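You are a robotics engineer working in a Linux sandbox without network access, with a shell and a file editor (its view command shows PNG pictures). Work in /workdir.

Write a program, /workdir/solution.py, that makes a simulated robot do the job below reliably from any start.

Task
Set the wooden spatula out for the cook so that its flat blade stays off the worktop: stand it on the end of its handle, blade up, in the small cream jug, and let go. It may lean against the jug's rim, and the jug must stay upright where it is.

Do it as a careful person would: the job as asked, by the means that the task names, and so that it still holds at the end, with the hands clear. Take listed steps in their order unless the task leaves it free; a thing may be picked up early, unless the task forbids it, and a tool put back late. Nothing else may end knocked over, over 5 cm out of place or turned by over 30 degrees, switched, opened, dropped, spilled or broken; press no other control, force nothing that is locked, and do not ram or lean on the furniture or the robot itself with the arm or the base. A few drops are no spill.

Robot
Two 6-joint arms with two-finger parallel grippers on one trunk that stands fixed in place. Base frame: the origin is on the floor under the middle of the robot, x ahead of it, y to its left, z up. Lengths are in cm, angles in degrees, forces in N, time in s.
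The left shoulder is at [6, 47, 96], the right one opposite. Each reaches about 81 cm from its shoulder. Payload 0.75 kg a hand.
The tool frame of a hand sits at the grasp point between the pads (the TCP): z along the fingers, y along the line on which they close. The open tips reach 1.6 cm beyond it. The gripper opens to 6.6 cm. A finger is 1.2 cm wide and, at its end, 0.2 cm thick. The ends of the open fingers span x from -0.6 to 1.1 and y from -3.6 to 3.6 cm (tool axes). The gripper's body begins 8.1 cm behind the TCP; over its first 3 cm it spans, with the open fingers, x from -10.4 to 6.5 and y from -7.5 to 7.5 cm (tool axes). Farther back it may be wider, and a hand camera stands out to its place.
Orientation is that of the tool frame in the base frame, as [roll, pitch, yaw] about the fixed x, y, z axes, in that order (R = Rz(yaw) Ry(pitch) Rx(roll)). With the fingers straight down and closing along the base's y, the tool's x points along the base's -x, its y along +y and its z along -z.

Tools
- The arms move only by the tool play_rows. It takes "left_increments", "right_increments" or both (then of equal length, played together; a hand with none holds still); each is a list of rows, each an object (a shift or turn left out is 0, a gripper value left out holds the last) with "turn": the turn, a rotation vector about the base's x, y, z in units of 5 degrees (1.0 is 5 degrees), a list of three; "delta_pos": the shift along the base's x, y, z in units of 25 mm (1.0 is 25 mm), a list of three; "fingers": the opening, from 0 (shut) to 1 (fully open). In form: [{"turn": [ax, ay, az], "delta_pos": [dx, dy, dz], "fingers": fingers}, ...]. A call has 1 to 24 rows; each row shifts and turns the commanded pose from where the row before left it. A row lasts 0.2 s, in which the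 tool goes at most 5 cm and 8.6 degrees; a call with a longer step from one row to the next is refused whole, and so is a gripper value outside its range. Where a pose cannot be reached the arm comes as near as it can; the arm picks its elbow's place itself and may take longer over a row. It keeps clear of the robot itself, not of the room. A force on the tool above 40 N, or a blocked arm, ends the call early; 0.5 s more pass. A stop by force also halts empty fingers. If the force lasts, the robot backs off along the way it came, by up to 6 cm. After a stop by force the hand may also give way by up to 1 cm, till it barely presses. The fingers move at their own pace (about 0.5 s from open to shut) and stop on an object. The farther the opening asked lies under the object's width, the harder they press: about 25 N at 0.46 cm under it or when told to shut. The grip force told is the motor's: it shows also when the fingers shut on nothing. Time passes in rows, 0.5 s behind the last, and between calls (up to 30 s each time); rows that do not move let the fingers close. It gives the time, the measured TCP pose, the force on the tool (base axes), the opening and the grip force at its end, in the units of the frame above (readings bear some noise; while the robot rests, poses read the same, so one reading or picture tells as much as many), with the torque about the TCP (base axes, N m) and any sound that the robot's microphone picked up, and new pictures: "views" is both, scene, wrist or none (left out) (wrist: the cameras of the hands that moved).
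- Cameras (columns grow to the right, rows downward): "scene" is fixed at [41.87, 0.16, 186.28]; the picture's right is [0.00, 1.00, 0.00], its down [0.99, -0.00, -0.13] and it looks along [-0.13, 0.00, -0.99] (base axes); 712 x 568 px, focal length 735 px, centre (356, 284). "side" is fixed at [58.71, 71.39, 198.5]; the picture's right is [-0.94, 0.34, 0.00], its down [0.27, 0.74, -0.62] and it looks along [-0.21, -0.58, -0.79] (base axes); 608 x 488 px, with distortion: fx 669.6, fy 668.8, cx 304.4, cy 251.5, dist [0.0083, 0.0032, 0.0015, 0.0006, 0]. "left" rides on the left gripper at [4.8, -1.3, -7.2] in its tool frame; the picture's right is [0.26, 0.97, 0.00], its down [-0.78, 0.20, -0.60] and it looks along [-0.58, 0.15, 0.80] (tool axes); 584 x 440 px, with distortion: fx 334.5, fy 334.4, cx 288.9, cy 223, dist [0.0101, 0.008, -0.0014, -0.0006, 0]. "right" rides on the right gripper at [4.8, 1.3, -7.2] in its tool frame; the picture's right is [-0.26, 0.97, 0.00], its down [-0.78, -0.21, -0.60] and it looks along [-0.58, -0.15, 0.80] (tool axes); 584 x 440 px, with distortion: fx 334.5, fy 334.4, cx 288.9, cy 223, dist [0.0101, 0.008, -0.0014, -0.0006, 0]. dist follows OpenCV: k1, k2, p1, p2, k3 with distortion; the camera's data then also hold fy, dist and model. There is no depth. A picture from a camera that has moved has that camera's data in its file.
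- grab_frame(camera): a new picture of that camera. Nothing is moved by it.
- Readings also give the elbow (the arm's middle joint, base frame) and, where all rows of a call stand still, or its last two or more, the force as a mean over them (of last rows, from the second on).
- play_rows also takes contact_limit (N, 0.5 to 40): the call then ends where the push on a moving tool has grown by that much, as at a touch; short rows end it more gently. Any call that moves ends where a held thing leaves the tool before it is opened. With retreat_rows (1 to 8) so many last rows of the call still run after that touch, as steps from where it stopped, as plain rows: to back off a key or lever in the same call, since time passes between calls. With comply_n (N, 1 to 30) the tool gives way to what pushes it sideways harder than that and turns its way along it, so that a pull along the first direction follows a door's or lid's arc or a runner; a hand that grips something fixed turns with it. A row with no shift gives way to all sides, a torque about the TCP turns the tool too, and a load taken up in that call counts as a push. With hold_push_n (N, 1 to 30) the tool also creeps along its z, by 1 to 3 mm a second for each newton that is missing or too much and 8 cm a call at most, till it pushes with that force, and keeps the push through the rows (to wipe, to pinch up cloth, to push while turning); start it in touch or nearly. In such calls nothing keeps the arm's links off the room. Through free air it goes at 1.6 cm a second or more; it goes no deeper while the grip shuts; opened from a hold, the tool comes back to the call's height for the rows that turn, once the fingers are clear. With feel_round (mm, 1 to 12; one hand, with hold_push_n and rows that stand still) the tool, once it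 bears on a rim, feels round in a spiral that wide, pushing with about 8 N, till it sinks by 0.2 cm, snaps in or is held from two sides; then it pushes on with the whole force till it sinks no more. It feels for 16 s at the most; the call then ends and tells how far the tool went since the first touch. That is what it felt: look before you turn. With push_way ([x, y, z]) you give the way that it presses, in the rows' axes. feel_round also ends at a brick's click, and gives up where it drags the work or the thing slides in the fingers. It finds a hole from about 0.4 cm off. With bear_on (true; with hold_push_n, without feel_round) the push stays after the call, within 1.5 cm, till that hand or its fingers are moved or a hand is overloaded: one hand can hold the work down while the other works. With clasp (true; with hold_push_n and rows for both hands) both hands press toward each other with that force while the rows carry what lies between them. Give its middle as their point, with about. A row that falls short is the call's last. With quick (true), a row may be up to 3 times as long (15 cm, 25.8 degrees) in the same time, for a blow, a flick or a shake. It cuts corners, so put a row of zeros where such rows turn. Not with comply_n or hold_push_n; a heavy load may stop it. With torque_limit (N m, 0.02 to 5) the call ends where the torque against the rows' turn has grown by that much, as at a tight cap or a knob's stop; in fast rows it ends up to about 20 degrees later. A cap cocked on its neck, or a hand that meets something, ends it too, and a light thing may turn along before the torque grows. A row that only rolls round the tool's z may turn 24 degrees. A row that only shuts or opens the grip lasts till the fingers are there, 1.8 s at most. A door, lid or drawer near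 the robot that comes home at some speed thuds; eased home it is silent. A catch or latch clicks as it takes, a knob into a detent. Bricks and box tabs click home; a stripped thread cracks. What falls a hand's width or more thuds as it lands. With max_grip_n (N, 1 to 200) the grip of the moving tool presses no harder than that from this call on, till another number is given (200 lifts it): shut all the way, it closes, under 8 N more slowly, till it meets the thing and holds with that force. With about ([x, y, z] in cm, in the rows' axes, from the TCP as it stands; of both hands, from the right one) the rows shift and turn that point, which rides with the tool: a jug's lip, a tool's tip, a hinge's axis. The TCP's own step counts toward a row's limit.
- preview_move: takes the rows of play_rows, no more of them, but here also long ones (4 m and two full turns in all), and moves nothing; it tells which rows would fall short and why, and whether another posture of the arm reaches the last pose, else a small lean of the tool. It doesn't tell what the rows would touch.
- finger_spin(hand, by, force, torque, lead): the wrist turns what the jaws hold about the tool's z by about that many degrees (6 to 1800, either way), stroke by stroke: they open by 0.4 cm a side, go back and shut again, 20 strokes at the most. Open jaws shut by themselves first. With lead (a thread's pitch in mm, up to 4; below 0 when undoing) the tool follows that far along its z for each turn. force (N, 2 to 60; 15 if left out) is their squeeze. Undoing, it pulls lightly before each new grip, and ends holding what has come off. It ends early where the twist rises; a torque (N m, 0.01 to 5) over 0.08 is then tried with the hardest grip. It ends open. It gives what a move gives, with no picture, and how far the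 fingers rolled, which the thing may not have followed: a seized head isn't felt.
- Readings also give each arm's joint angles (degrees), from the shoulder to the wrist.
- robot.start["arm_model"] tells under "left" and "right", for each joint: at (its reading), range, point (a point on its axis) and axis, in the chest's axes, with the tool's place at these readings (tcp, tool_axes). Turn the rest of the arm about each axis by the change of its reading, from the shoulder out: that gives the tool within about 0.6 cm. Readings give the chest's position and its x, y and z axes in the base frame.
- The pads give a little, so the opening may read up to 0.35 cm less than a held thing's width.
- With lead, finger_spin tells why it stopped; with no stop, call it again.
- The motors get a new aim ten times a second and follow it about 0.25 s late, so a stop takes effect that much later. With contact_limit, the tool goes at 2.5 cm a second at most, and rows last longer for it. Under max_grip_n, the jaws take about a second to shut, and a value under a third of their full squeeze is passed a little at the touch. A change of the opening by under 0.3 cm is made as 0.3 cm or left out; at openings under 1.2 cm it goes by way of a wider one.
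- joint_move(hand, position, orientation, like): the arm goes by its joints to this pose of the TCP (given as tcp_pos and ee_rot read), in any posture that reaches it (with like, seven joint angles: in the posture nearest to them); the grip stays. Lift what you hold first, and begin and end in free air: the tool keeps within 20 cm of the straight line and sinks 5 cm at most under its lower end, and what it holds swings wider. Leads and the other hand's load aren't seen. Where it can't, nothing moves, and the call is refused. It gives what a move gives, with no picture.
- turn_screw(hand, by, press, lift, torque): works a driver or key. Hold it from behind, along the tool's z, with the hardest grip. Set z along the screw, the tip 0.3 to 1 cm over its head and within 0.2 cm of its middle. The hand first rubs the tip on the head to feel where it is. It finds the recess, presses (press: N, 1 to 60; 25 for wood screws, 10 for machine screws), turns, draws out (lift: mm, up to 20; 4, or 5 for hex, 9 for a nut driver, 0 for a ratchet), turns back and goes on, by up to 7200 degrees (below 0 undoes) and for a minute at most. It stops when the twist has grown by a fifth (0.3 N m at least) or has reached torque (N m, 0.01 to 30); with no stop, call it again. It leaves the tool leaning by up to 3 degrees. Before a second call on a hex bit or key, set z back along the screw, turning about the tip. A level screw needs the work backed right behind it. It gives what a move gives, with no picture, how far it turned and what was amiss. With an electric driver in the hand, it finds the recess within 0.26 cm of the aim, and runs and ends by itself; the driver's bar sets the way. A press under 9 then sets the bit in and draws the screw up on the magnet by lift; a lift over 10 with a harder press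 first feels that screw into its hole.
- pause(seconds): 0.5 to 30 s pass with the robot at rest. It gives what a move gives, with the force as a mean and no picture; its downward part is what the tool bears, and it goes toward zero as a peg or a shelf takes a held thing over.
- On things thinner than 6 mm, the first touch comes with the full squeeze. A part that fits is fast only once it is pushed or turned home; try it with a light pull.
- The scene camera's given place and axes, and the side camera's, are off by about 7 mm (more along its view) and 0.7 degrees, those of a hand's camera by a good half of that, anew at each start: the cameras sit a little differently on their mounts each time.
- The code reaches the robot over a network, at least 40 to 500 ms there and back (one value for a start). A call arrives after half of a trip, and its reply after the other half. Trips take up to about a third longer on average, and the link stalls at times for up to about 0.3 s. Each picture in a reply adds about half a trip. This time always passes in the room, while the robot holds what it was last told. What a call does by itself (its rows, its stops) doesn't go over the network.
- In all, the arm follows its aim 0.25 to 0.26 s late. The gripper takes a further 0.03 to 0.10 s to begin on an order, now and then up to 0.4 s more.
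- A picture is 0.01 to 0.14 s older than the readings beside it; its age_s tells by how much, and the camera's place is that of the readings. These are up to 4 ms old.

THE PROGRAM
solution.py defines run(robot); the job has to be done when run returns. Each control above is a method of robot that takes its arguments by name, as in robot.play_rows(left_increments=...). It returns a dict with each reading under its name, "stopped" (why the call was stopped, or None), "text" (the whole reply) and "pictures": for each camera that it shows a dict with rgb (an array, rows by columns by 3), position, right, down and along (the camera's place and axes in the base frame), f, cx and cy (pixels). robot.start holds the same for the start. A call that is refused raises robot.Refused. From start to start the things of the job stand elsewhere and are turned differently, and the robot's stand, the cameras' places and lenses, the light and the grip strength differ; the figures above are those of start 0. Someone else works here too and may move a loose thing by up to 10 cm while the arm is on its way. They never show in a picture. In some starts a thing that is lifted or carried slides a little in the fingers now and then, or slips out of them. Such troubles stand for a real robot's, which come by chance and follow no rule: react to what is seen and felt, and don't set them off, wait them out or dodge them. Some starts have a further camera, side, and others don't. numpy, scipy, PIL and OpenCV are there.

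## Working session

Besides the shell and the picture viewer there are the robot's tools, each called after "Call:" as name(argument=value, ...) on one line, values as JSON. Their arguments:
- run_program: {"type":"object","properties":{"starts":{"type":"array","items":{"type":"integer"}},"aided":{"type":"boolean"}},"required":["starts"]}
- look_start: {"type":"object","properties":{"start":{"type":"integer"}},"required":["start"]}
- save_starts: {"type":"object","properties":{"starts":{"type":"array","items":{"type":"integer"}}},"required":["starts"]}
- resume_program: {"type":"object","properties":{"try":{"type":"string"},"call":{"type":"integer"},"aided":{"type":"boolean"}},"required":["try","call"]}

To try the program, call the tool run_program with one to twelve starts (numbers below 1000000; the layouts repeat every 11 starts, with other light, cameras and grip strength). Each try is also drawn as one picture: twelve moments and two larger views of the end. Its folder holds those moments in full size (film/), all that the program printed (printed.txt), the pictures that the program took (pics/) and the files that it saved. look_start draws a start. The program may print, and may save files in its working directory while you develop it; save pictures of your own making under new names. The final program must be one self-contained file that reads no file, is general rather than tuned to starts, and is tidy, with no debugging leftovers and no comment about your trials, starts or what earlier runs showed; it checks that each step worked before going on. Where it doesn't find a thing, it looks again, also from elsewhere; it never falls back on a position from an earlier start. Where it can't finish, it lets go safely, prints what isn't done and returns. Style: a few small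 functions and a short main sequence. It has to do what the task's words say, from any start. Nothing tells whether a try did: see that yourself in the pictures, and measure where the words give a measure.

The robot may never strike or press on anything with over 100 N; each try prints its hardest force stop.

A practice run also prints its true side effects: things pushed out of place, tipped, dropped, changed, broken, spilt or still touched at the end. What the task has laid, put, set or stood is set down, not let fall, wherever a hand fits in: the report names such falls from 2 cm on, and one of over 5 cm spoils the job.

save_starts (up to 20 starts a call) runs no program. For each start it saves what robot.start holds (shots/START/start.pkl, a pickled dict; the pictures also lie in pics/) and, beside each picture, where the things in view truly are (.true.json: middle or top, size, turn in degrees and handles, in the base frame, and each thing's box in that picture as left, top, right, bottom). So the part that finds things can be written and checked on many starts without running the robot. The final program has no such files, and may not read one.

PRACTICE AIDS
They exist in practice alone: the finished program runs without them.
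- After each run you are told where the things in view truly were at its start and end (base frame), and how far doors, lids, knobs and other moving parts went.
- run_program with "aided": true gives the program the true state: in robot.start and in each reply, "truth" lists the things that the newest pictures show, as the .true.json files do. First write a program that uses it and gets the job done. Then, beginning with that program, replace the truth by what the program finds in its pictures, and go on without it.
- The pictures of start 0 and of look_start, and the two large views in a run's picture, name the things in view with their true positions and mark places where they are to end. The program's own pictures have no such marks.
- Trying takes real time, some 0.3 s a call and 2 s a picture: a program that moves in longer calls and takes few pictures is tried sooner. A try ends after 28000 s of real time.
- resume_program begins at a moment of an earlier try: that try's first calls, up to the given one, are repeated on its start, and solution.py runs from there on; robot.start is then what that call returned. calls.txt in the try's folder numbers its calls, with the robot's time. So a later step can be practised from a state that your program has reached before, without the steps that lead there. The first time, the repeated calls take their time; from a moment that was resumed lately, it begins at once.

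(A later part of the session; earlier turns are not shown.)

Call:
run_program(starts=[25,28,38], aided=true)

```text
start 25: the program ran to its end; ended at 490 s after 252 calls; force stops 0; side effects: none; picture: runs/016_start25/film.png
truly, at the start (base frame, cm): wooden spatula middle [45.4, 16.2, 92.9], turned -166.0 degrees; milk jug top [45.0, -3.0, 93.1], turned 22.0 degrees; milk jug middle [46.7, -2.3, 97.3], turned 22.0 degrees; grey-blue bowl middle [70.0, -8.1, 96.5], turned -90.0 degrees
truly, at the end (base frame, cm): wooden spatula middle [47.7, 30.8, 92.9], turned -43.0 degrees; milk jug top [45.0, -3.0, 93.1], turned 21.0 degrees; kitchen scale tare button middle [63.9, -37.6, 94.2], slid to -0.0 (shut 0.0, open 0.2); milk jug middle [46.7, -2.3, 97.3], turned 21.0 degrees
truly, parts that move: kitchen scale tare button slides from 0 (shut) to 2 (open) mm: -0 at the start, -0 to -0 on the way, -0 at the end; front lid clip turns from 0 (shut) to 90 (open) degrees: 0 at the start, 0 to 0 on the way, 0 at the end; left lid clip turns from 0 (shut) to 90 (open) degrees: 0 at the start, 0 to 0 on the way, 0 at the end; cutlery drawer slides from 0 (shut) to 420 (open) mm: 0 at the start, 0 to 0 on the way, 0 at the end
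TH wooden spatula [47.6, 30.7, 93.1] -43.0 8
      t=475.4 l p=[50.61, 27.8, 94.28] gap=0.96 F=[-16.9, 7.8, -0.6] q=[ 24  31  68  -2  86 -19]  
      t=476.3 l p=[50.64, 27.83, 94.18] gap=0.93 F=[-18.8, 8.3, 0.9] q=[ 24  31  68  -2  86 -19]  
      t=477.2 l p=[50.67, 27.82, 94.12] gap=0.96 F=[-18.1, 6.4, 6.8] q=[ 24  31  68  -2  86 -19]  
      t=478.1 l p=[50.67, 27.81, 94.09] gap=0.96 F=[-3.4, 1.3, 2.7] q=[ 24  31  68  -2  86 -19]  
   sink -> 0.31
      t=479.8 l p=[50.67, 27.81, 94.1] gap=3.93 F=[3.8, -1.4, 1.6] q=[ 24  31  68  -2  86 -19]  
      t=481.7 l p=[49.28, 28.37, 108.93] gap=3.93 F=[-0.8, -0.2, -9.7] q=[ 24  14  67  -2  87 -19]  
      t=484.8 l p=[28.81, 38.02, 116.5] gap=3.93 F=[0.7, -0.2, 6.5] q=[  7 -22  94  18 104 -44]  
      t=485.7 r p=[19.03, -3.04, 118.66] gap=6.6 F=[-0.2, -2.7, -0.5] q=[ 84  14  52 -26  98  73]  
      t=490.1 r p=[28.66, -38.15, 116.71] gap=6.6 F=[1.1, 2.9, 5.0] q=[  6 -22  93  20 106 -46]  
Not done: the spatula does not stand in the jug.
.........................................................................................................................................................................................................................................................................................................................................................................................................................................................................................................................................................................................................................................................................................................................................................................................................................................................................................................................................................................................................................................................................................................................................................................................................................................................................................................................................................................................................................................................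...................................................................................................

start 28: the program ran to its end; ended at 266 s after 153 calls; force stops 0; side effects: none; picture: runs/016_start28/film.png
truly, at the start (base frame, cm): wooden spatula middle [39.9, 8.9, 92.9], turned -102.0 degrees; milk jug top [36.8, -13.0, 93.1], turned -95.0 degrees; milk jug middle [36.6, -14.8, 97.3], turned -95.0 degrees; clear clip box middle [69.0, -9.6, 96.9], turned -90.0 degrees
truly, at the end (base frame, cm): wooden spatula middle [39.8, 18.1, 92.9], turned -80.0 degrees; milk jug top [36.8, -13.0, 93.1], turned -95.0 degrees; milk jug middle [36.6, -14.8, 97.3], turned -95.0 degrees
truly, parts that move: cutlery drawer slides from 0 (shut) to 420 (open) mm: 0 at the start, 0 to 0 on the way, 0 at the end; kitchen scale tare button slides from 0 (shut) to 2 (open) mm: -0 at the start, -0 to -0 on the way, -0 at the end
wooden spatula [39.8, 18.1, 92.9] -80.0 7
      t=252.7 l p=[40.46, 14.89, 93.98] gap=0.99 F=[-5.8, 6.8, 1.6] q=[ 44  30  70  -4  88 -36]  
      t=253.5 l p=[40.47, 14.89, 93.98] gap=0.99 F=[-6.4, 6.0, 6.9] q=[ 44  30  70  -4  88 -36]  
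      t=254.3 l p=[40.47, 14.89, 93.97] gap=0.99 F=[-1.6, 1.6, 14.4] q=[ 44  30  70  -4  88 -36]  
      t=255.1 l p=[40.47, 14.89, 93.97] gap=0.99 F=[0.6, -1.6, 7.3] q=[ 44  30  70  -4  88 -36]  
   sink -> 0.27
      t=257.1 l p=[40.35, 14.83, 94.02] gap=3.98 F=[-1.2, -0.7, -0.5] q=[ 45  30  70  -4  88 -35]  
      t=259.1 l p=[39.13, 16.1, 109.25] gap=3.98 F=[2.0, -2.8, -6.2] q=[ 44  12  70  -3  88 -36]  
      t=262.4 l p=[28.92, 38.02, 116.34] gap=3.98 F=[-1.2, -1.5, 2.9] q=[  6 -21  93  20 106 -45]  
      t=263.2 r p=[31.99, -38.67, 115.21] gap=6.6 F=[-0.8, 0.3, -0.7] q=[ -7 -14  95  37 108 -82]  
      t=265.6 r p=[28.63, -38.2, 116.05] gap=6.6 F=[-6.2, -3.7, -5.6] q=[  6 -22  94  20 106 -45]  
Not done: the spatula does not stand in the jug.
............................................................................................................................................................................................................................................................................................................................................................................................................................................................................................................................................................................................................................................................................................................................................................................................................................................................................................................................................................................................................................................................................................................................................................................................................................................................................................................................................................................................................................................................................................................................................................

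start 38: the program ran to its end; ended at 322 s after 150 calls; force stops 0; side effects: none; picture: runs/016_start38/film.png
truly, at the start (base frame, cm): wooden spatula middle [47.2, 27.3, 92.9], turned -101.0 degrees; milk jug top [51.1, -12.2, 93.1], turned 167.0 degrees; milk jug middle [49.3, -11.8, 97.3], turned 167.0 degrees; hob four zone key middle [48.9, 92.0, 92.9], slid to -0.0 (shut 0.0, open 0.2); hob three zone key middle [48.9, 96.0, 92.9], slid to -0.0 (shut 0.0, open 0.2); oven function knob middle [38.9, 83.7, 74.9], turned to 135.0 degrees (shut 0.0, open 315.0); hob one zone key middle [48.9, 104.0, 92.9], slid to -0.0 (shut 0.0, open 0.2)
truly, at the end (base frame, cm): wooden spatula middle [48.3, 28.5, 92.9], turned -79.0 degrees; milk jug top [51.1, -12.2, 93.1], turned 167.0 degrees; milk jug middle [49.3, -11.8, 97.3], turned 167.0 degrees
truly, parts that move: hob four zone key slides from 0 (shut) to 2 (open) mm: -0 at the start, -0 to -0 on the way, -0 at the end; hob three zone key slides from 0 (shut) to 2 (open) mm: -0 at the start, -0 to -0 on the way, -0 at the end; oven function knob turns from 0 (shut) to 315 (open) degrees: 135 at the start, 135 to 135 on the way, 135 at the end; hob one zone key slides from 0 (shut) to 2 (open) mm: -0 at the start, -0 to -0 on the way, -0 at the end; cutlery drawer slides from 0 (shut) to 420 (open) mm: 0 at the start, 0 to 0 on the way, 0 at the end; kitchen scale tare button slides from 0 (shut) to 2 (open) mm: -0 at the start, -0 to -0 on the way, -0 at the end; front lid clip turns from 0 (shut) to 90 (open) degrees: 0 at the start, 0 to 0 on the way, 0 at the end
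, 5.1, 0.0] q=[ 30  32  67  -8  89 -44]  
      t=306.1 l p=[48.79, 24.93, 93.91] gap=0.94 F=[-5.1, 1.9, 5.4] q=[ 30  32  67  -8  89 -44]  
      t=307.3 l p=[48.8, 24.92, 93.9] gap=0.94 F=[-16.4, 8.9, 7.3] q=[ 30  32  66  -8  89 -44]  
      t=308.5 l p=[48.82, 24.92, 93.89] gap=0.94 F=[-18.2, 9.5, 11.9] q=[ 31  33  66  -8  89 -44]  
      t=309.7 l p=[48.82, 24.92, 93.89] gap=0.94 F=[4.3, -3.2, 14.4] q=[ 31  33  66  -8  89 -44]  
   sink -> 0.10
      t=311.6 l p=[49.37, 25.11, 94.01] gap=3.81 F=[5.6, -0.2, 9.6] q=[ 30  33  66  -8  88 -44]  
      t=314.1 l p=[47.27, 25.61, 109.35] gap=3.92 F=[1.4, 0.3, -8.8] q=[ 31  15  65  -8  90 -44]  
      t=317.7 l p=[28.67, 37.92, 116.49] gap=3.92 F=[-0.9, 0.7, 1.3] q=[  7 -22  94  18 104 -44]  
      t=318.9 r p=[42.59, -38.88, 115.37] gap=6.61 F=[-1.6, -0.4, -0.4] q=[ -6   3  76  38 103 -71]  
      t=321.4 r p=[28.86, -38.34, 116.65] gap=6.61 F=[0.9, -1.1, 5.7] q=[  5 -21  93  20 106 -46]  
Not done: the spatula does not stand in the jug.
.........................................................................................................................................................................................................................................................................................................................................................................................................................................................................................................................................................................................................................................................................................................................................................................................................................................................................................................................................................................................................................................................................................................................................................................................................................................................................................................................................................................................................................................................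...................................................................................................
```

```bash
cd /workdir && for r in 25 28 38; do echo == $r; grep -v '^      t=.*\]  $\|^\.\.\.\|TRUTH wood' runs/016_start$r/printed.txt | cut -c1-170; done
```

```text
== 25
   TRUTH milk jug [46.7, -2.3, 97.3] 22.0 0
   pick_up left Pose([18.18  0.    1.03], yaw 180, z [-0.17  0.   -0.98]) Pose([60.21 20.15 92.85], yaw -167, z [ 0. -0.  1.])
Setback: the spatula is not where it was seen
   pick_up left Pose([18.18  0.    1.03], yaw 180, z [-0.17  0.   -0.98]) Pose([60.9  25.   92.85], yaw 178, z [0. 0. 1.])
   sink -> 0.11
   sink -> 0.11
   sight -> 0.08
   off_course -> 1.49
   sight -> 0.20
   off_course -> 0.15
Setback: INJECTED setback while holding
   lay_down left Pose([40.57 42.86 92.85], yaw -60, z [0. 0. 1.])
   sink -> 0.14
   pick_up left Pose([18.    0.    1.05], yaw 180, z [ 0.  0. -1.]) Pose([41.92 46.72 92.85], yaw -65, z [ 0. -0.  1.])
   sink -> 0.06
   sink -> 0.01
      t=255.6 l p=[47.33, 29.93, 106.62] gap=0.0 F=[-8.0, 3.2, -7.3] q=[ 22   7  81   1  77 -43] stopped in row 6 (left hand): the held thing left the tool; the commanded
Setback: the spatula slipped out of the fingers
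   pick_up left Pose([18.    0.    1.05], yaw 180, z [ 0.  0. -1.]) Pose([41.28 45.12 92.85], yaw -64, z [ 0. -0.  1.])
   sink -> 0.03
   sink -> -0.01
      t=331.2 l p=[47.83, 28.97, 106.92] gap=0.0 F=[-8.4, 3.6, -6.4] q=[ 23   8  80   0  76 -40] stopped in row 6 (left hand): the held thing left the tool; the commanded
Setback: the spatula slipped out of the fingers
   pick_up left Pose([18.    0.    1.05], yaw 180, z [ 0.  0. -1.]) Pose([41.25 44.44 92.85], yaw -61, z [ 0. -0.  1.])
   sink -> 0.04
   sink -> 0.00
   sight -> 0.03
   off_course -> 2.15
   sight -> 0.11
   off_course -> 0.21
   sink -> -0.13
Giving up: INJECTED impasse with the spatula in the jug
   lay_down left Pose([36.62 39.55 92.85], yaw -40, z [0. 0. 1.])
   sink -> 0.31
Not done: the spatula does not stand in the jug.
== 28
   TRUTH milk jug [36.6, -14.8, 97.3] -95.0 0
   pick_up left Pose([16.18  0.    1.03], yaw 0, z [-0.17  0.   -0.98]) Pose([42.17 23.79 92.85], yaw -102, z [ 0. -0.  1.])
   sink -> 0.24
   sink -> 0.21
   sight -> 0.23
   off_course -> 0.33
   sight -> 0.09
   off_course -> 0.32
Setback: INJECTED setback while holding
   lay_down left Pose([37.42  3.38 92.85], yaw 80, z [0. 0. 1.])
   sink -> 0.13
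   pick_up left Pose([18.18  0.    1.03], yaw 180, z [-0.17  0.   -0.98]) Pose([36.19  3.61 92.85], yaw 79, z [0. 0. 1.])
   sink -> 0.03
   sink -> 0.03
   sight -> 0.19
   off_course -> 0.81
   sight -> 0.01
   off_course -> 0.27
   sink -> -0.07
Giving up: INJECTED impasse with the spatula in the jug
   lay_down left Pose([37.42 32.62 92.85], yaw -80, z [0. 0. 1.])
   sink -> 0.27
Not done: the spatula does not stand in the jug.
== 38
   TRUTH milk jug [49.3, -11.8, 97.3] 167.0 0
   pick_up left Pose([18.18  0.    1.03], yaw 180, z [-0.17  0.   -0.98]) Pose([50.12 41.69 92.85], yaw -100, z [ 0. -0.  1.])
   sink -> 0.03
   sink -> -0.01
   sight -> 0.24
   off_course -> 1.71
   sight -> 0.17
   off_course -> 0.54
Setback: INJECTED setback while holding
   lay_down left Pose([55.43 48.86 92.85], yaw -120, z [0. 0. 1.])
   sink -> -0.10
   pick_up left Pose([18.18  0.    1.03], yaw 180, z [-0.17  0.   -0.98]) Pose([54.74 47.85 92.85], yaw -118, z [ 0. -0.  1.])
   sink -> -0.09
   sink -> -0.12
   sight -> 0.12
   off_course -> 2.95
   sight -> 0.12
   off_course -> 0.57
   sink -> 0.04
Giving up: INJECTED impasse with the spatula in the jug
   lay_down left Pose([45.42 44.62 92.85], yaw -80, z [0. 0. 1.])
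   sink -> 0.10
Not done: the spatula does not stand in the jug.
```

```bash
cd /workdir && cp dev/final.py solution.py && wc -l solution.py && cat solution.py
```

```text
655 solution.py
"""Stand the wooden spatula, handle down, in the cream jug.

One hand picks the spatula up and turns it upright over the jug. The other hand's camera sights the handle's end
against the jug's mouth from two sides, so that the errors of the arms and cameras cancel.
Lengths are in cm, angles in degrees. The spatula's frame lies at the end of its handle, x toward the blade.
"""
import contextlib
from collections import namedtuple
from itertools import combinations, product

import cv2
import numpy as np
from numpy.linalg import norm
from scipy.spatial.transform import Rotation

UP = np.array([0.0, 0.0, 1.0])
TOP = 92.3                          # the worktop
RIM = TOP + 10.0                    # the jug's rim
DEPTH = 9.2                         # from the rim to the jug's floor
LENGTH, HALF_THICK = 29.7, 0.55     # the spatula
TRAVEL_Z = RIM + 6.0                # above the things on the worktop, with room for the arm's sag
HOVERS = 8, 4, 5.5, 3.5, 5, 4, 6    # heights of the handle's end over the rim, each with another background
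BANKS = -16, 0, 16                  # sideways leans of the grasping hand, for room beside the jug and for reach
LOOKOUTS = (15, 125, 40, 45), (5, 150, 35, 40), (35, 165, 45, 36)   # y looked at, azimuth, elevation, distance
ATTEMPTS = 20

# The fingertips, then the corners of the gripper's body, in the tool's frame.
HAND = np.array([[0, 3.6, 1.6], [0, -3.6, 1.6], [6.5, 0, -7], [6.5, 0, -11], [-10.4, 0, -8.1], [-10.4, 0, -12],
                 [2, 7.5, -8.1], [2, -7.5, -8.1], [-2, 7.5, -8.1], [-2, -7.5, -8.1], [4, 0, -20], [-4, 0, -20]])
SPATULA_CORNERS = np.array([[0, 0, 0], [LENGTH, 3, 0], [LENGTH, -3, 0]])

Pose = namedtuple("Pose", "p R")


class Setback(Exception):
    """A step did not work: the job begins again with a new look."""


class Impasse(Exception):
    """Nothing is left to try."""


# ---------------------------------------------------------------- geometry

def turn(axes, *degrees):
    return Rotation.from_euler(axes, np.squeeze(degrees), degrees=True).as_matrix()


def spin(vector):
    return Rotation.from_rotvec(vector, degrees=True).as_matrix()


def twist(R):
    return Rotation.from_matrix(R).as_rotvec(degrees=True)


def unit(v):
    return v / norm(v)


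def bearing(v):
    return np.degrees(np.arctan2(v[1], v[0]))


def apart(a, b):
    """Distance as seen from above."""
    return norm((a - b)[..., :2], axis=-1)


def place(pose, points):
    return pose.p + points @ pose.R.T


def compose(a, b):
    return Pose(place(a, b.p), a.R @ b.R)


def inverse(a):
    return Pose(-a.R.T @ a.p, a.R.T)


def best(scored):
    return max(scored, key=lambda item: item[0])


def cheapest(options):
    return min(options, key=lambda option: option[0])


def rings(sections):
    """A body's cross sections, from (place along its x axis, half width, half thickness)."""
    angle = np.linspace(0, 2 * np.pi, 24, endpoint=False)
    return np.array([np.c_[np.full(24, x), w * np.cos(angle), t * np.sin(angle)] for x, w, t in sections])


SPATULA = rings([(0, .1, .1), (.25, .6, .35), (.8, .92, .5), (2, .97, .55), (3, .85, .55), (3.8, .64, .55),
                 (22.3, .55, .5), (23, 1, .35), (24.6, 2.55, .25), (25.4, 2.85, .2), (29.3, 2.85, .15),
                 (LENGTH, 1, .1)])
JUG = rings([(height - 10, r, r) for height, r in
             [(.15, 2.95), (1, 3.2), (2.2, 3.62), (3.5, 3.75), (5, 3.57), (6.5, 3.23), (8, 3), (9, 3), (9.8, 3.1)]])
UPRIGHT = turn("Y", -90)


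# ---------------------------------------------------------------- seeing

class Picture:
    """A camera's picture as a wood tone (yellowness) and a brightness, both relative to its dark, neutral parts."""

    def __init__(self, robot, name):
        self.camera = robot.grab_frame(camera=name)["pictures"][name]
        self.eye = self.camera["position"]
        rgb = self.camera["rgb"].astype(np.float32)
        level = rgb.sum(2)
        low, high = np.percentile(level, [15, 55])
        _, green, blue = np.moveaxis(rgb / (rgb[(level >= low) & (level <= high)].mean(0) + 1e-3), -1, 0)
        self.wood, self.light = 1.5 * (green - blue) / (green + blue + 1), np.log(green + 0.5) / 4

    def sample(self, tone, points):
        """The tone where a grid of points shows, NaN outside the picture."""
        c = self.camera
        seen = (points - self.eye) @ np.array([c["right"], c["down"], c["along"]]).T
        x, y = np.moveaxis(seen[..., :2] / np.maximum(seen[..., 2:], 1e-3), -1, 0).clip(-3, 3)
        k1, k2, p1, p2, _ = c.get("dist", np.zeros(5))
        r = x * x + y * y
        gain = 1 + k1 * r + k2 * r * r
        u = c["cx"] + c["f"] * (x * gain + 2 * p1 * x * y + p2 * (r + 2 * x * x))
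        v = c["cy"] + c.get("fy", c["f"]) * (y * gain + 2 * p2 * x * y + p1 * (r + 2 * y * y))
        return cv2.remap(tone, u.astype(np.float32), v.astype(np.float32), cv2.INTER_LINEAR, borderValue=np.nan)

    def facing(self, point):
        """The plane through a point that faces the camera."""
        normal = unit(self.eye - point)
        across = unit(np.cross(UP, normal))
        return Pose(point, np.c_[across, np.cross(normal, across), normal])

    def match(self, tone, body, poses, plane, reach, cell):
        """Slide the body's outline, in each pose, over the plane. Gives the best fit (0 to 1) and its pose."""
        eye = place(inverse(plane), self.eye)
        bodies = np.array([place(compose(inverse(plane), pose), body) for pose in poses])
        outlines = (eye + (bodies - eye) * eye[2] / (eye[2] - bodies[..., 2:]))[..., :2] / cell
        size, steps = int(np.abs(outlines).max()) + 5, np.round(np.ones(2) * reach / cell).astype(int)
        u, v = np.meshgrid(*[np.arange(-n, n + 1) * cell for n in steps + size])
        edges = slopes(self.sample(tone, place(plane, np.dstack([u, v, 0 * u]))))
        edges /= cv2.dilate(norm(edges, axis=2), np.ones((5, 5)))[..., None] + 0.015
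        fits = []
        for pose, outline in zip(poses, outlines):
            _, fit, _, at = cv2.minMaxLoc(cv2.matchTemplate(edges, stencil(outline, size), cv2.TM_CCORR))
            fits.append((fit, Pose(pose.p + plane.R[:, :2] @ (at - steps) * cell, pose.R)))
        return best(fits)


def slopes(image):
    return np.nan_to_num(np.dstack(np.gradient(cv2.GaussianBlur(image, (0, 0), 1.0))))


def stencil(outline, size):
    """The edges that a light body with these projected cross sections shows."""
    fine = np.zeros((6 * size + 3, 6 * size + 3), np.float32)
    for pair in zip(outline, outline[1:]):
        hull = cv2.convexHull(np.round((np.concatenate(pair) + size) * 3 + 1).astype(np.int32))
        cv2.fillConvexPoly(fine, hull, 1.0)
    slope = slopes(cv2.resize(fine, (2 * size + 1, 2 * size + 1), interpolation=cv2.INTER_AREA))
    return slope * 0.32 / np.sum(slope ** 2)


def find_spatula(picture, around, reach, yaws):
    """The fit and the pose of the spatula as it lies on the worktop."""
    body, middle = SPATULA - [LENGTH / 2, 0, 0], np.r_[around[:2], TOP + HALF_THICK]
    for cell in (0.35, 0.2):
        poses = [Pose(middle, turn("Z", yaw)) for yaw in yaws]
        fit, (middle, R) = picture.match(picture.wood, body, poses, Pose(middle, np.eye(3)), reach, cell)
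        reach, yaws = 1.5, bearing(R[:, 0]) + np.arange(-3, 3.1, 0.75)
    return fit, Pose(middle - LENGTH / 2 * R[:, 0], R)


def find_jug(picture, around):
    """The fit and the middle of the mouth of a jug that stands on the worktop near a place."""
    mouth = np.r_[around[:2], RIM]
    for reach, cell in ((8, 0.3), (2, 0.2)):
        plane = Pose(mouth, np.eye(3))
        fit, (mouth, _) = picture.match(picture.light, JUG, [Pose(mouth, UPRIGHT)], plane, reach, cell)
    return fit, mouth


def sight_jug(picture, expected):
    """The jug's mouth as a hand's camera sees it, placed by its direction and size."""
    fits = []
    for first_reach in (4, 13):
        mouth = expected
        for reach, depth, cell in ((first_reach, first_reach * 0.7, 0.25), (2, 4.5, 0.15), (1, 1.5, 0.1)):
            plane = picture.facing(mouth)
            poses = [Pose(mouth + d * plane.R[:, 2], UPRIGHT) for d in np.linspace(-depth, depth, 7)]
            fit, (mouth, _) = picture.match(picture.light, JUG, poses, plane, reach, cell)
        fits.append((fit - first_reach / 200, mouth))
    fit, mouth = best(fits)
    if fit < 0.3:
        raise Setback("the jug is not in sight")
    return mouth


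def find_handle(picture, start, way, reach, length):
    """Follow a bar of wood that passes within reach of `start` and runs roughly that way.

    Gives a score that grows with the length seen, the bar's end and its direction. Depth is not measured."""
    normal, cell, flank, blur = unit(picture.eye - start), 0.1, 17, 0.5
    side = reach + flank * cell
    u, v = np.meshgrid(np.arange(-side, side, cell), np.arange(0, length, cell))
    bars = []
    for angle in range(-45, 46):
        along = spin(angle * normal) @ way
        points = start + u[..., None] * unit(np.cross(along, normal)) + v[..., None] * along
        tone = cv2.blur(np.nan_to_num(picture.sample(picture.wood, points)), (11, 1))
        ridge = tone[:, flank:-flank] - np.maximum(tone[:, :-2 * flank], tone[:, 2 * flank:])
        score = np.cumsum(np.tanh(ridge / 0.1) - 0.4, axis=0) * cell
        row, column = np.unravel_index(score.argmax(), score.shape)
        bars.append((score.max(), points[row, column + flank] - blur * along, along))
    return best(bars)


def agreed(sightings):
    """The place on which the cameras agree best, or None. A sighting is (camera, fit, points)."""
    groups = []
    for _, _, here in sightings:
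        near = sorted((s for s in sightings if apart(s[2], here).max() < 6), key=lambda s: s[1])
        _, fits, points = zip(*{s[0]: s for s in near}.values())
        weights = np.maximum(np.array(fits) - 0.25, 1e-6)
        groups.append((weights.sum(), np.average(points, axis=0, weights=weights)))
    support, points = best(groups)
    return points if support > 0.4 else None


# ---------------------------------------------------------------- moving

class Arm:
    """One arm. `aim` is the commanded pose of its tool, `pose` the measured one, and `grasp` the tool's pose in the
    frame of the spatula while it holds that. A posture is: waist, upper arm's pitch, elbow, three wrist angles."""

    WRIST_ZERO = turn("Y", 90)
    LOW, HIGH, SPARE = np.array([[-135, -155, 8, -175, 7, -175], [135, -7, 168, 175, 126, 175], [5, 5, 18, 5, 5, 5]])

    def __init__(self, robot, name, other=None):
        self.robot, self.name, self.grasp = robot, name, None
        model = robot.start["arm_model"][name]
        shoulder, elbow, wrist = np.array(model["point"])[[1, 3, 5]]
        self.shoulder = shoulder + robot.start["chest position"]
        self.side = np.sign(self.shoulder[1])
        self.upper, self.fore, self.hand = norm(elbow - shoulder), norm(wrist - elbow), norm(model["tcp"] - wrist)
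        self.read(robot.start)
        self.aim = self.pose
        camera = robot.start["pictures"][name]
        self.eye, self.gaze = place(inverse(self.pose), camera["position"]), self.pose.R.T @ camera["along"]
        self.other = other or Arm(robot, "right", self)

    def read(self, reply):
        self.pose = Pose(np.array(reply[self.name + "_tcp_pos"]), turn("xyz", *reply[self.name + "_ee_rot"]))
        self.gap = reply[self.name + "_finger_gap"]

    def posture(self, pose):
        wrist, upper, fore = pose.p - self.hand * pose.R[:, 2] - self.shoulder, self.upper, self.fore
        elbow = np.arccos(np.clip((wrist @ wrist - upper ** 2 - fore ** 2) / (2 * upper * fore), -1, 1))
        pitch = -np.arcsin(unit(wrist)[2]) - np.arctan2(fore * np.sin(elbow), upper + fore * np.cos(elbow))
        q = np.r_[bearing(wrist), np.degrees([pitch, elbow])]
        in_forearm = turn("ZY", q[0], q[1] + q[2]).T @ pose.R @ self.WRIST_ZERO.T
        return np.r_[q, Rotation.from_matrix(in_forearm).as_euler("XYX", degrees=True)]

    def pose_at(self, q):
        upper, fore = turn("ZY", q[0], q[1]), turn("ZY", q[0], q[1] + q[2])
        R = fore @ turn("XYX", *q[3:]) @ self.WRIST_ZERO
        return Pose(self.shoulder + self.upper * upper[:, 0] + self.fore * fore[:, 0] + self.hand * R[:, 2], R)

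    def room(self, pose):
        """How far each joint is from its limits and from straight postures."""
        q = self.posture(pose)
        return np.minimum(q - self.LOW, self.HIGH - q)

    def strain(self, pose):
        """0 for an easy pose, more as the joints' room shrinks, infinite where none is to spare for corrections."""
        room = self.room(pose) - self.SPARE
        return np.inf if room.min() <= 0 else np.sum(np.clip(1 - room / 22, 0, 1) ** 2)

    def looking_at(self, target, azimuth, elevation, distance):
        """The pose in which this hand's camera sees the target from that side."""
        ray = -turn("ZY", azimuth, -elevation)[:, 0]
        R = Rotation.align_vectors([ray, UP], [self.gaze, [-1, 0, 0]], weights=[np.inf, 1])[0].as_matrix()
        return Pose(target - distance * ray - R @ self.eye, R)

    def spatula(self, tool=None):
        """The held spatula's pose, by the readings or with the tool in another pose."""
        return compose(tool or self.pose, inverse(self.grasp))

    def play(self, rows):
        """Tells whether the rows ran to their end. In a nearly straight arm, friction alone can read as a force and
        stop them; any other stop is a setback."""
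        try:
            reply = self.robot.play_rows(**{self.name + "_increments": rows})
        except self.robot.Refused as refusal:
            raise Impasse(refusal)
        for arm in (self, self.other):
            arm.read(reply)
        if reply["stopped"]:
            self.aim = self.pose
        for arm in (self, self.other):
            if arm.grasp and arm.gap < 0.4:
                arm.grasp = None
                raise Setback("the spatula slipped out of the fingers")
        if reply["stopped"] and self.posture(self.pose)[2] > 55:
            raise Setback(reply["stopped"])
        return not reply["stopped"]

    def grip(self, *openings):
        rows = [{"fingers": opening} for opening in openings] + [{}]
        if not (self.play(rows) or self.play(rows[-2:])):
            raise Setback("the fingers are held up")

    def follow(self, poses):
        rows = [{"delta_pos": ((b.p - a.p) / 2.5).tolist(), "turn": (twist(b.R @ a.R.T) / 5).tolist()}
                for a, b in zip([self.aim] + poses, poses)]
        self.aim = poses[-1]
        return self.play(rows)

    def path(self, postures, pace):
        """The tool's poses, one for each row, on the way through the postures."""
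        poses = [self.aim]
        for a, b in zip([self.posture(self.aim)] + postures, postures):
            for q in np.linspace(a, b, int(np.abs(b - a).max() * 2) + 2):
                pose, last = self.pose_at(q), poses[-1]
                if max(norm(pose.p - last.p) / 2.5, norm(twist(pose.R @ last.R.T)) / 5) > pace:
< truncated lines 330-346 >
...      """The posture, raised until hand and load are above that height and folded until they are off the jug."""
        points = np.r_[HAND, place(inverse(self.grasp), SPATULA_CORNERS)] if self.grasp else HAND
        while q[1] > -150:
            now = place(self.pose_at(q), points)
            if now[:, 2].min() < height:
                q = q + [0, -0.25, 0, 0, 0, 0]
            elif mouth is not None and apart(now, mouth).min() < 16:
                q = q + [0, -0.5, 0.5, 0, 0, 0]
            else:
                break
        return q

    def travel(self, goal, height=0, around=None):
        """Go over the things on the worktop (and around a jug) to the goal, or to that height above it.

        The move ends downward, because the soft shoulder lags more when it rises."""
        q = self.cleared(self.posture(goal), height)
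        way = [self.cleared(w, TRAVEL_Z, around) for w in np.linspace(self.posture(self.aim), q, 16)]
        way[-1][1] = min(way[-1][1], q[1] - 7)
        self.swing([self.cleared(self.posture(self.aim), TRAVEL_Z)])
        self.swing(way + [q])

    def look_from(self, views, mouth):
        """This hand's pictures from each of the views, the nearest first."""
        pictures = []
        for view in sorted(views, key=lambda view: norm(view.p - self.aim.p)):
            if norm(view.p - self.aim.p) > 0.1:
                self.travel(view, around=mouth)
            pictures.append(Picture(self.robot, self.name))
        return pictures

    def sink(self, goal):
        """Lower the hand by the shoulder alone until it is held up, then ease off. Gives its height over the goal."""
        before = np.inf
        while self.pose.p[2] - self.aim.p[2] < 1.4 or before - self.pose.p[2] > 0.15:
            if self.aim.p[2] < goal.p[2] - 4:
                raise Setback("the hand touches nothing where it should")
            before = self.pose.p[2]
            self.swing([self.posture(self.aim) + [0, 0.6, 0, 0, 0, 0]])
        self.swing([self.posture(self.aim) - [0, 1, 0, 0, 0, 0]])
        return self.pose.p[2] - goal.p[2]


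class Scene:
    """Where the spatula last lay, where the jug's mouth is, and the newest pictures from overhead."""

    def __init__(self):
        self.spatula, self.mouth, self.overhead = None, None, {}

    def stand_back(self, arms, lookout=LOOKOUTS[0]):
        y, azimuth, elevation, distance = lookout
        for arm in arms:
            view = arm.looking_at(np.array([45, arm.side * y, TOP]), arm.side * azimuth, elevation, distance)
            arm.travel(view, around=None if arm.grasp else self.mouth)

    def survey(self, robot, arms):
        """Find the jug, and the spatula unless it is held, with all cameras and from one lookout after another."""
        spatulas, jugs = [], []
        held = any(arm.grasp for arm in arms)
        for lookout in LOOKOUTS:
            self.stand_back(arms, lookout)
            for name in robot.start["pictures"]:
                picture, source = Picture(robot, name), (name, lookout)
                if name not in ("left", "right"):
                    self.overhead[name], source = picture, name
                fit, spatula = find_spatula(picture, (48, 5), (24, 48), range(0, 360, 4))
                spatulas.append((source, fit, place(spatula, np.array([[0, 0, 0], [LENGTH, 0, 0]]))))
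                jugs += [(source, *find_jug(picture, tile)) for tile in product((32, 46, 60), range(-42, 43, 14))]
            ends, mouth = agreed(spatulas), agreed(jugs)
            if mouth is not None and (held or ends is not None):
                self.mouth = mouth
                if not held:
                    self.spatula = Pose(ends[0], turn("Z", bearing(ends[1] - ends[0])))
                return
        raise Impasse("the %s is not in sight" % ("jug" if mouth is None else "spatula"))

    def is_bare(self, spot):
        """Whether a spot is clear of the jug and showed nothing but dark worktop or the spatula itself."""
        points = place(spot, np.dstack(np.meshgrid(np.arange(-1, LENGTH + 2), np.arange(-4, 5), 0)))
        itself = (np.abs(place(inverse(self.spatula), points) - [LENGTH / 2, 0, 0]) < [19, 7, 1]).all(-1)
        dark = np.fmax.reduce([picture.sample(picture.light, points) for picture in self.overhead.values()]) < 0.2
        return apart(points, self.mouth).min() > 10 and (dark | itself).all()


# ---------------------------------------------------------------- planning

def hold(along, tilt, bank, flip):
    """The tool's pose in the spatula's frame: fingertips on the worktop, tilted toward the blade, banked sideways."""
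    R = turn("XYZ", bank, 180 + tilt, flip)
    return Pose(np.array([along, 0, 0]) - (1.6 - HALF_THICK) * R[:, 2], R)


def standing(mouth, heading, lean):
    """The spatula's pose on the jug's floor, leaning back against that heading."""
    R = turn("ZY", heading, -90 - lean)
    return Pose(mouth - DEPTH * UP - (R[:, 0] - UP) * DEPTH / 3, R)


def crowding(pose, mouth):
    """0 where the gripper's body is well clear of jug and worktop, infinite where it may touch."""
    points = place(pose, HAND[2:])
    room = min(np.maximum(apart(points, mouth) - 8, points[:, 2] - RIM).min(), points[:, 2].min() - TOP - 2)
    return np.inf if room < 0.5 else np.clip(1 - room / 4, 0, 1) ** 2


def plan_entry(arm, grasp, mouth):
    """The easiest heading and lean in which to stand the spatula in the jug. The lean lets it settle on the rim."""
    options = []
    for swerve, lean in product(range(-60, 61, 10), (-8, 8)):
        stance = bearing(mouth - arm.shoulder) + swerve, lean
        pose = compose(standing(mouth, *stance), grasp)
        effort = np.abs(arm.posture(pose)[[3, 5]]).sum() / 1000 + abs(swerve) / 200
        in_the_way = max(0, swerve * arm.side) / 30
        options.append((arm.strain(pose) + crowding(pose, mouth) + effort + in_the_way, stance))
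    return cheapest(options)


def grasp_options(arms, alongs, tilts):
    return [((tilt / 35) ** 2 + abs(bank) / 20 + abs(along - 18) / 10 + flip / 600, arm, hold(along, tilt, bank, flip))
            for arm, along, tilt, bank, flip in product(arms, alongs, tilts, BANKS, (0, 180))]


def entry_options(arms, mouth):
    """The grasps from which the spatula can go into the jug."""
    options = [(cost + plan_entry(arm, grasp, mouth)[0], arm, grasp)
               for cost, arm, grasp in grasp_options(arms, (16, 18), range(-20, 21, 10))]
    return [option for option in options if np.isfinite(option[0])]


def plan_grasp(options, spatula, mouth):
    """The easiest of the options for a spatula that lies there; its cost is infinite if none reaches it."""
    poses = [compose(spatula, grasp) for _, _, grasp in options]
    return cheapest([(np.inf, None, None)] + [(cost + arm.strain(pose) + crowding(pose, mouth), arm, grasp)
                                              for (cost, arm, grasp), pose in zip(options, poses)])


def plan_spot(arm, scene):
    """A bare spot on which the arm can lay the spatula: best for a new grasp, else near the robot, else as it lay."""
    options, spots = entry_options((arm, arm.other), scene.mouth), [(np.inf, scene.spatula)]
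    for x, y, yaw in product(range(36, 53, 4), range(-18, 37, 6), range(0, 360, 20)):
        R = turn("Z", yaw)
        spot = Pose(np.array([x, y, TOP + HALF_THICK]) - LENGTH / 2 * R[:, 0], R)
        pose = compose(spot, arm.grasp)
        cost = arm.strain(pose) + crowding(pose, scene.mouth)
        if np.isfinite(cost) and scene.is_bare(spot):
            effort = np.abs(arm.posture(pose) - arm.posture(arm.aim)).max() / 300
            new_grasp = min(plan_grasp(options, spot, scene.mouth)[0], 5 + np.hypot(x, y) / 5)
            spots.append((cost + effort + new_grasp, spot))
    return cheapest(spots)[1]


def plan_views(helper, holding, mouth):
    """Two poses from which the free hand sees the jug from different sides, clear of the holding hand."""
    sides = {}
    for azimuth, elevation, distance in product(range(0, 360, 10), (20, 28, 36), (37, 43, 50)):
        pose = helper.looking_at(mouth + 3 * UP, azimuth, elevation, distance)
        room = norm(place(pose, HAND)[:, None] - place(holding, HAND), axis=2).min()
        cost = helper.strain(pose) + max(0, 3 - room / 5) ** 2 + distance / 40 - elevation / 60
        if room > 9 and cost < sides.get(azimuth, (np.inf,))[0]:
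            sides[azimuth] = cost, pose
    pairs = [(sides[a][0] + sides[b][0] + 4 * np.cos(np.radians(a - b)) ** 2, (sides[a][1], sides[b][1]))
             for a, b in combinations(sides, 2) if abs(np.sin(np.radians(a - b))) > 0.45]
    if not pairs:
        raise Setback("the free hand cannot see the jug from two sides")
    return cheapest(pairs)[1]


# ---------------------------------------------------------------- the job

def pick_up(arm, grasp, spatula):
    """Close in on the handle by the hand's own camera, feel for the worktop and shut the fingers."""
    goal = compose(spatula, grasp)
    arm.grip(1)
    arm.travel(goal, TOP + 9)
    for height in (3, 1.5):
        middle, yaws = place(spatula, np.array([LENGTH / 2, 0, 0])), bearing(spatula.R[:, 0]) + np.arange(-45, 46, 3)
        fit, spatula = find_spatula(Picture(arm.robot, arm.name), middle, 13, yaws)
        before, goal = goal, compose(spatula, grasp)
        moved = apart(goal.p, before.p) > 1.5 + height or norm(twist(goal.R @ before.R.T)) > 12
        if fit < 0.15 or moved or arm.room(goal).min() < 0:
            raise Setback("the spatula is not where it was seen")
        arm.swing([arm.cleared(arm.posture(goal), TOP + height)])
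    for opening in (0.6, 0.27):
        arm.grip(opening)
        arm.sink(goal)
    arm.grip(0)
    if not 0.5 < arm.gap < 1.5:
        arm.grip(0.6)
        raise Setback("the fingers did not shut on the handle")
    arm.grasp = grasp


def lay_down(arm, spot):
    goal = compose(spot, arm.grasp)
    arm.travel(goal, TOP + 3)
    if arm.sink(goal) > 2.5:
        raise Setback("the spatula does not reach the worktop")
    arm.grasp = None
    arm.grip(0.3, 0.6)


def sight(arm, views, scene):
    """Measure the held spatula against the jug from two sides; correct the grasp and the jug's place by it.

    Gives how far the two views disagree."""
    held, across, gaps, normals = arm.spatula(), [], [], []
    pinch = place(held, np.array([arm.grasp.p[0], 0, 0]))
    for picture in arm.other.look_from(views, scene.mouth):
        score, end, way = find_handle(picture, pinch - 3 * held.R[:, 0], -held.R[:, 0], 7, 24)
        if score < 2.5:
            raise Setback("the spatula's handle is not in sight")
        ray = unit(end - picture.eye)
        across.append(np.eye(3) - np.outer(ray, ray))
        gaps.append(across[-1] @ (end - sight_jug(picture, scene.mouth)))
        normals.append(unit(np.cross(ray, way)))
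    offset = np.linalg.solve(sum(across), sum(gaps))
    misfit = norm(np.array(across) @ offset - gaps)
    if misfit < 2.5:
        axis = unit(np.linalg.solve(np.transpose(normals) @ normals + 0.02 * np.eye(3), held.R[:, 0]))
        R = Rotation.align_vectors([axis], [held.R[:, 0]])[0].as_matrix() @ held.R
        end = pinch - axis * (pinch[2] - RIM - offset[2]) / axis[2]
        arm.grasp, scene.mouth = compose(inverse(Pose(end, R)), arm.pose), end - offset
    return misfit


def off_course(arm, goal):
    """How far the handle's end would miss its place in the jug if the shoulder alone lowered it now."""
    q = arm.posture(arm.pose)
    for _ in range(3):
        q[1] += np.degrees((arm.spatula(arm.pose_at(q)).p - goal.p)[2] / apart(goal.p, arm.shoulder))
    return norm(arm.spatula(arm.pose_at(q)).p - goal.p)


def line_up(arm, scene):
    """Bring the handle's end over the jug's mouth, until a sighting confirms it. Gives the goal and the views."""
    plan_anew = True
    for height in HOVERS:
        if plan_anew:
            cost, stance = plan_entry(arm, arm.grasp, scene.mouth)
            if np.isinf(cost):
                raise Setback("this grasp does not reach into the jug")
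            goal = standing(scene.mouth, *stance)
            views = plan_views(arm.other, compose(goal, arm.grasp), scene.mouth)
        arm.travel(compose(goal, arm.grasp), RIM + height)
        misfit = sight(arm, views, scene)
        goal = standing(scene.mouth, *stance)
        miss = off_course(arm, goal)
        if height < HOVERS[0] and misfit < 1 and miss < 0.9:
            return goal, views
        plan_anew = miss > 4 or np.isinf(arm.strain(compose(goal, arm.grasp)))
    raise Setback("the handle does not line up with the jug")


def stands_in_jug(helper, views, mouth):
    """Whether the handle rises out of the jug's mouth, as seen from both sides."""
    return all(find_handle(picture, sight_jug(picture, mouth), UP, 3, 8)[0] > 2
               for picture in helper.look_from(views, mouth))


def stand_in_jug(arm, scene):
    """Lower the held spatula into the jug, let go and draw the hand back. Tells whether it stands there."""
    for _ in range(3):
        goal, views = line_up(arm, scene)
        if arm.sink(compose(goal, arm.grasp)) < 2 and stands_in_jug(arm.other, views, scene.mouth):
            arm.grasp = None
            arm.grip(*np.linspace(0.25, 1, 10))
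            arm.shift(-20 * unit(arm.aim.R[:, 2] * [1, 1, 0]) + 3 * UP)
            return stands_in_jug(arm.other, views, scene.mouth)
    raise Setback("the spatula does not go into the jug")


def attempt(arms, scene):
    """Stand the spatula in the jug or, if no grasp allows that, lay it where one does. Tells whether it stands."""
    arm = next((arm for arm in arms if arm.grasp), None)
    if not arm:
        cost, arm, grasp = plan_grasp(entry_options(arms, scene.mouth), scene.spatula, scene.mouth)
        if cost < 3:
            pick_up(arm, grasp, scene.spatula)
            return stand_in_jug(arm, scene)
        options = grasp_options(arms, range(10, 21, 2), range(-30, 31, 10))
        _, arm, grasp = plan_grasp(options, scene.spatula, scene.mouth)
        if not arm:
            raise Impasse("the spatula is out of reach")
        pick_up(arm, grasp, scene.spatula)
    lay_down(arm, plan_spot(arm, scene))
    return False


def give_up(arms, scene):
    with contextlib.suppress(Setback, Impasse):
        for arm in arms:
            if arm.grasp:
                lay_down(arm, plan_spot(arm, scene))
        scene.stand_back(arms)


def run(robot):
    left, scene = Arm(robot, "left"), Scene()
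    arms = left, left.other
    for _ in range(ATTEMPTS):
        try:
            scene.survey(robot, arms)
            if attempt(arms, scene):
                print("Done: the spatula stands in the jug.")
                return
        except Setback as setback:
            print("Setback:", setback)
        except Impasse as impasse:
            print("Giving up:", impasse)
            break
    give_up(arms, scene)
    print("Not done: the spatula does not stand in the jug.")
```

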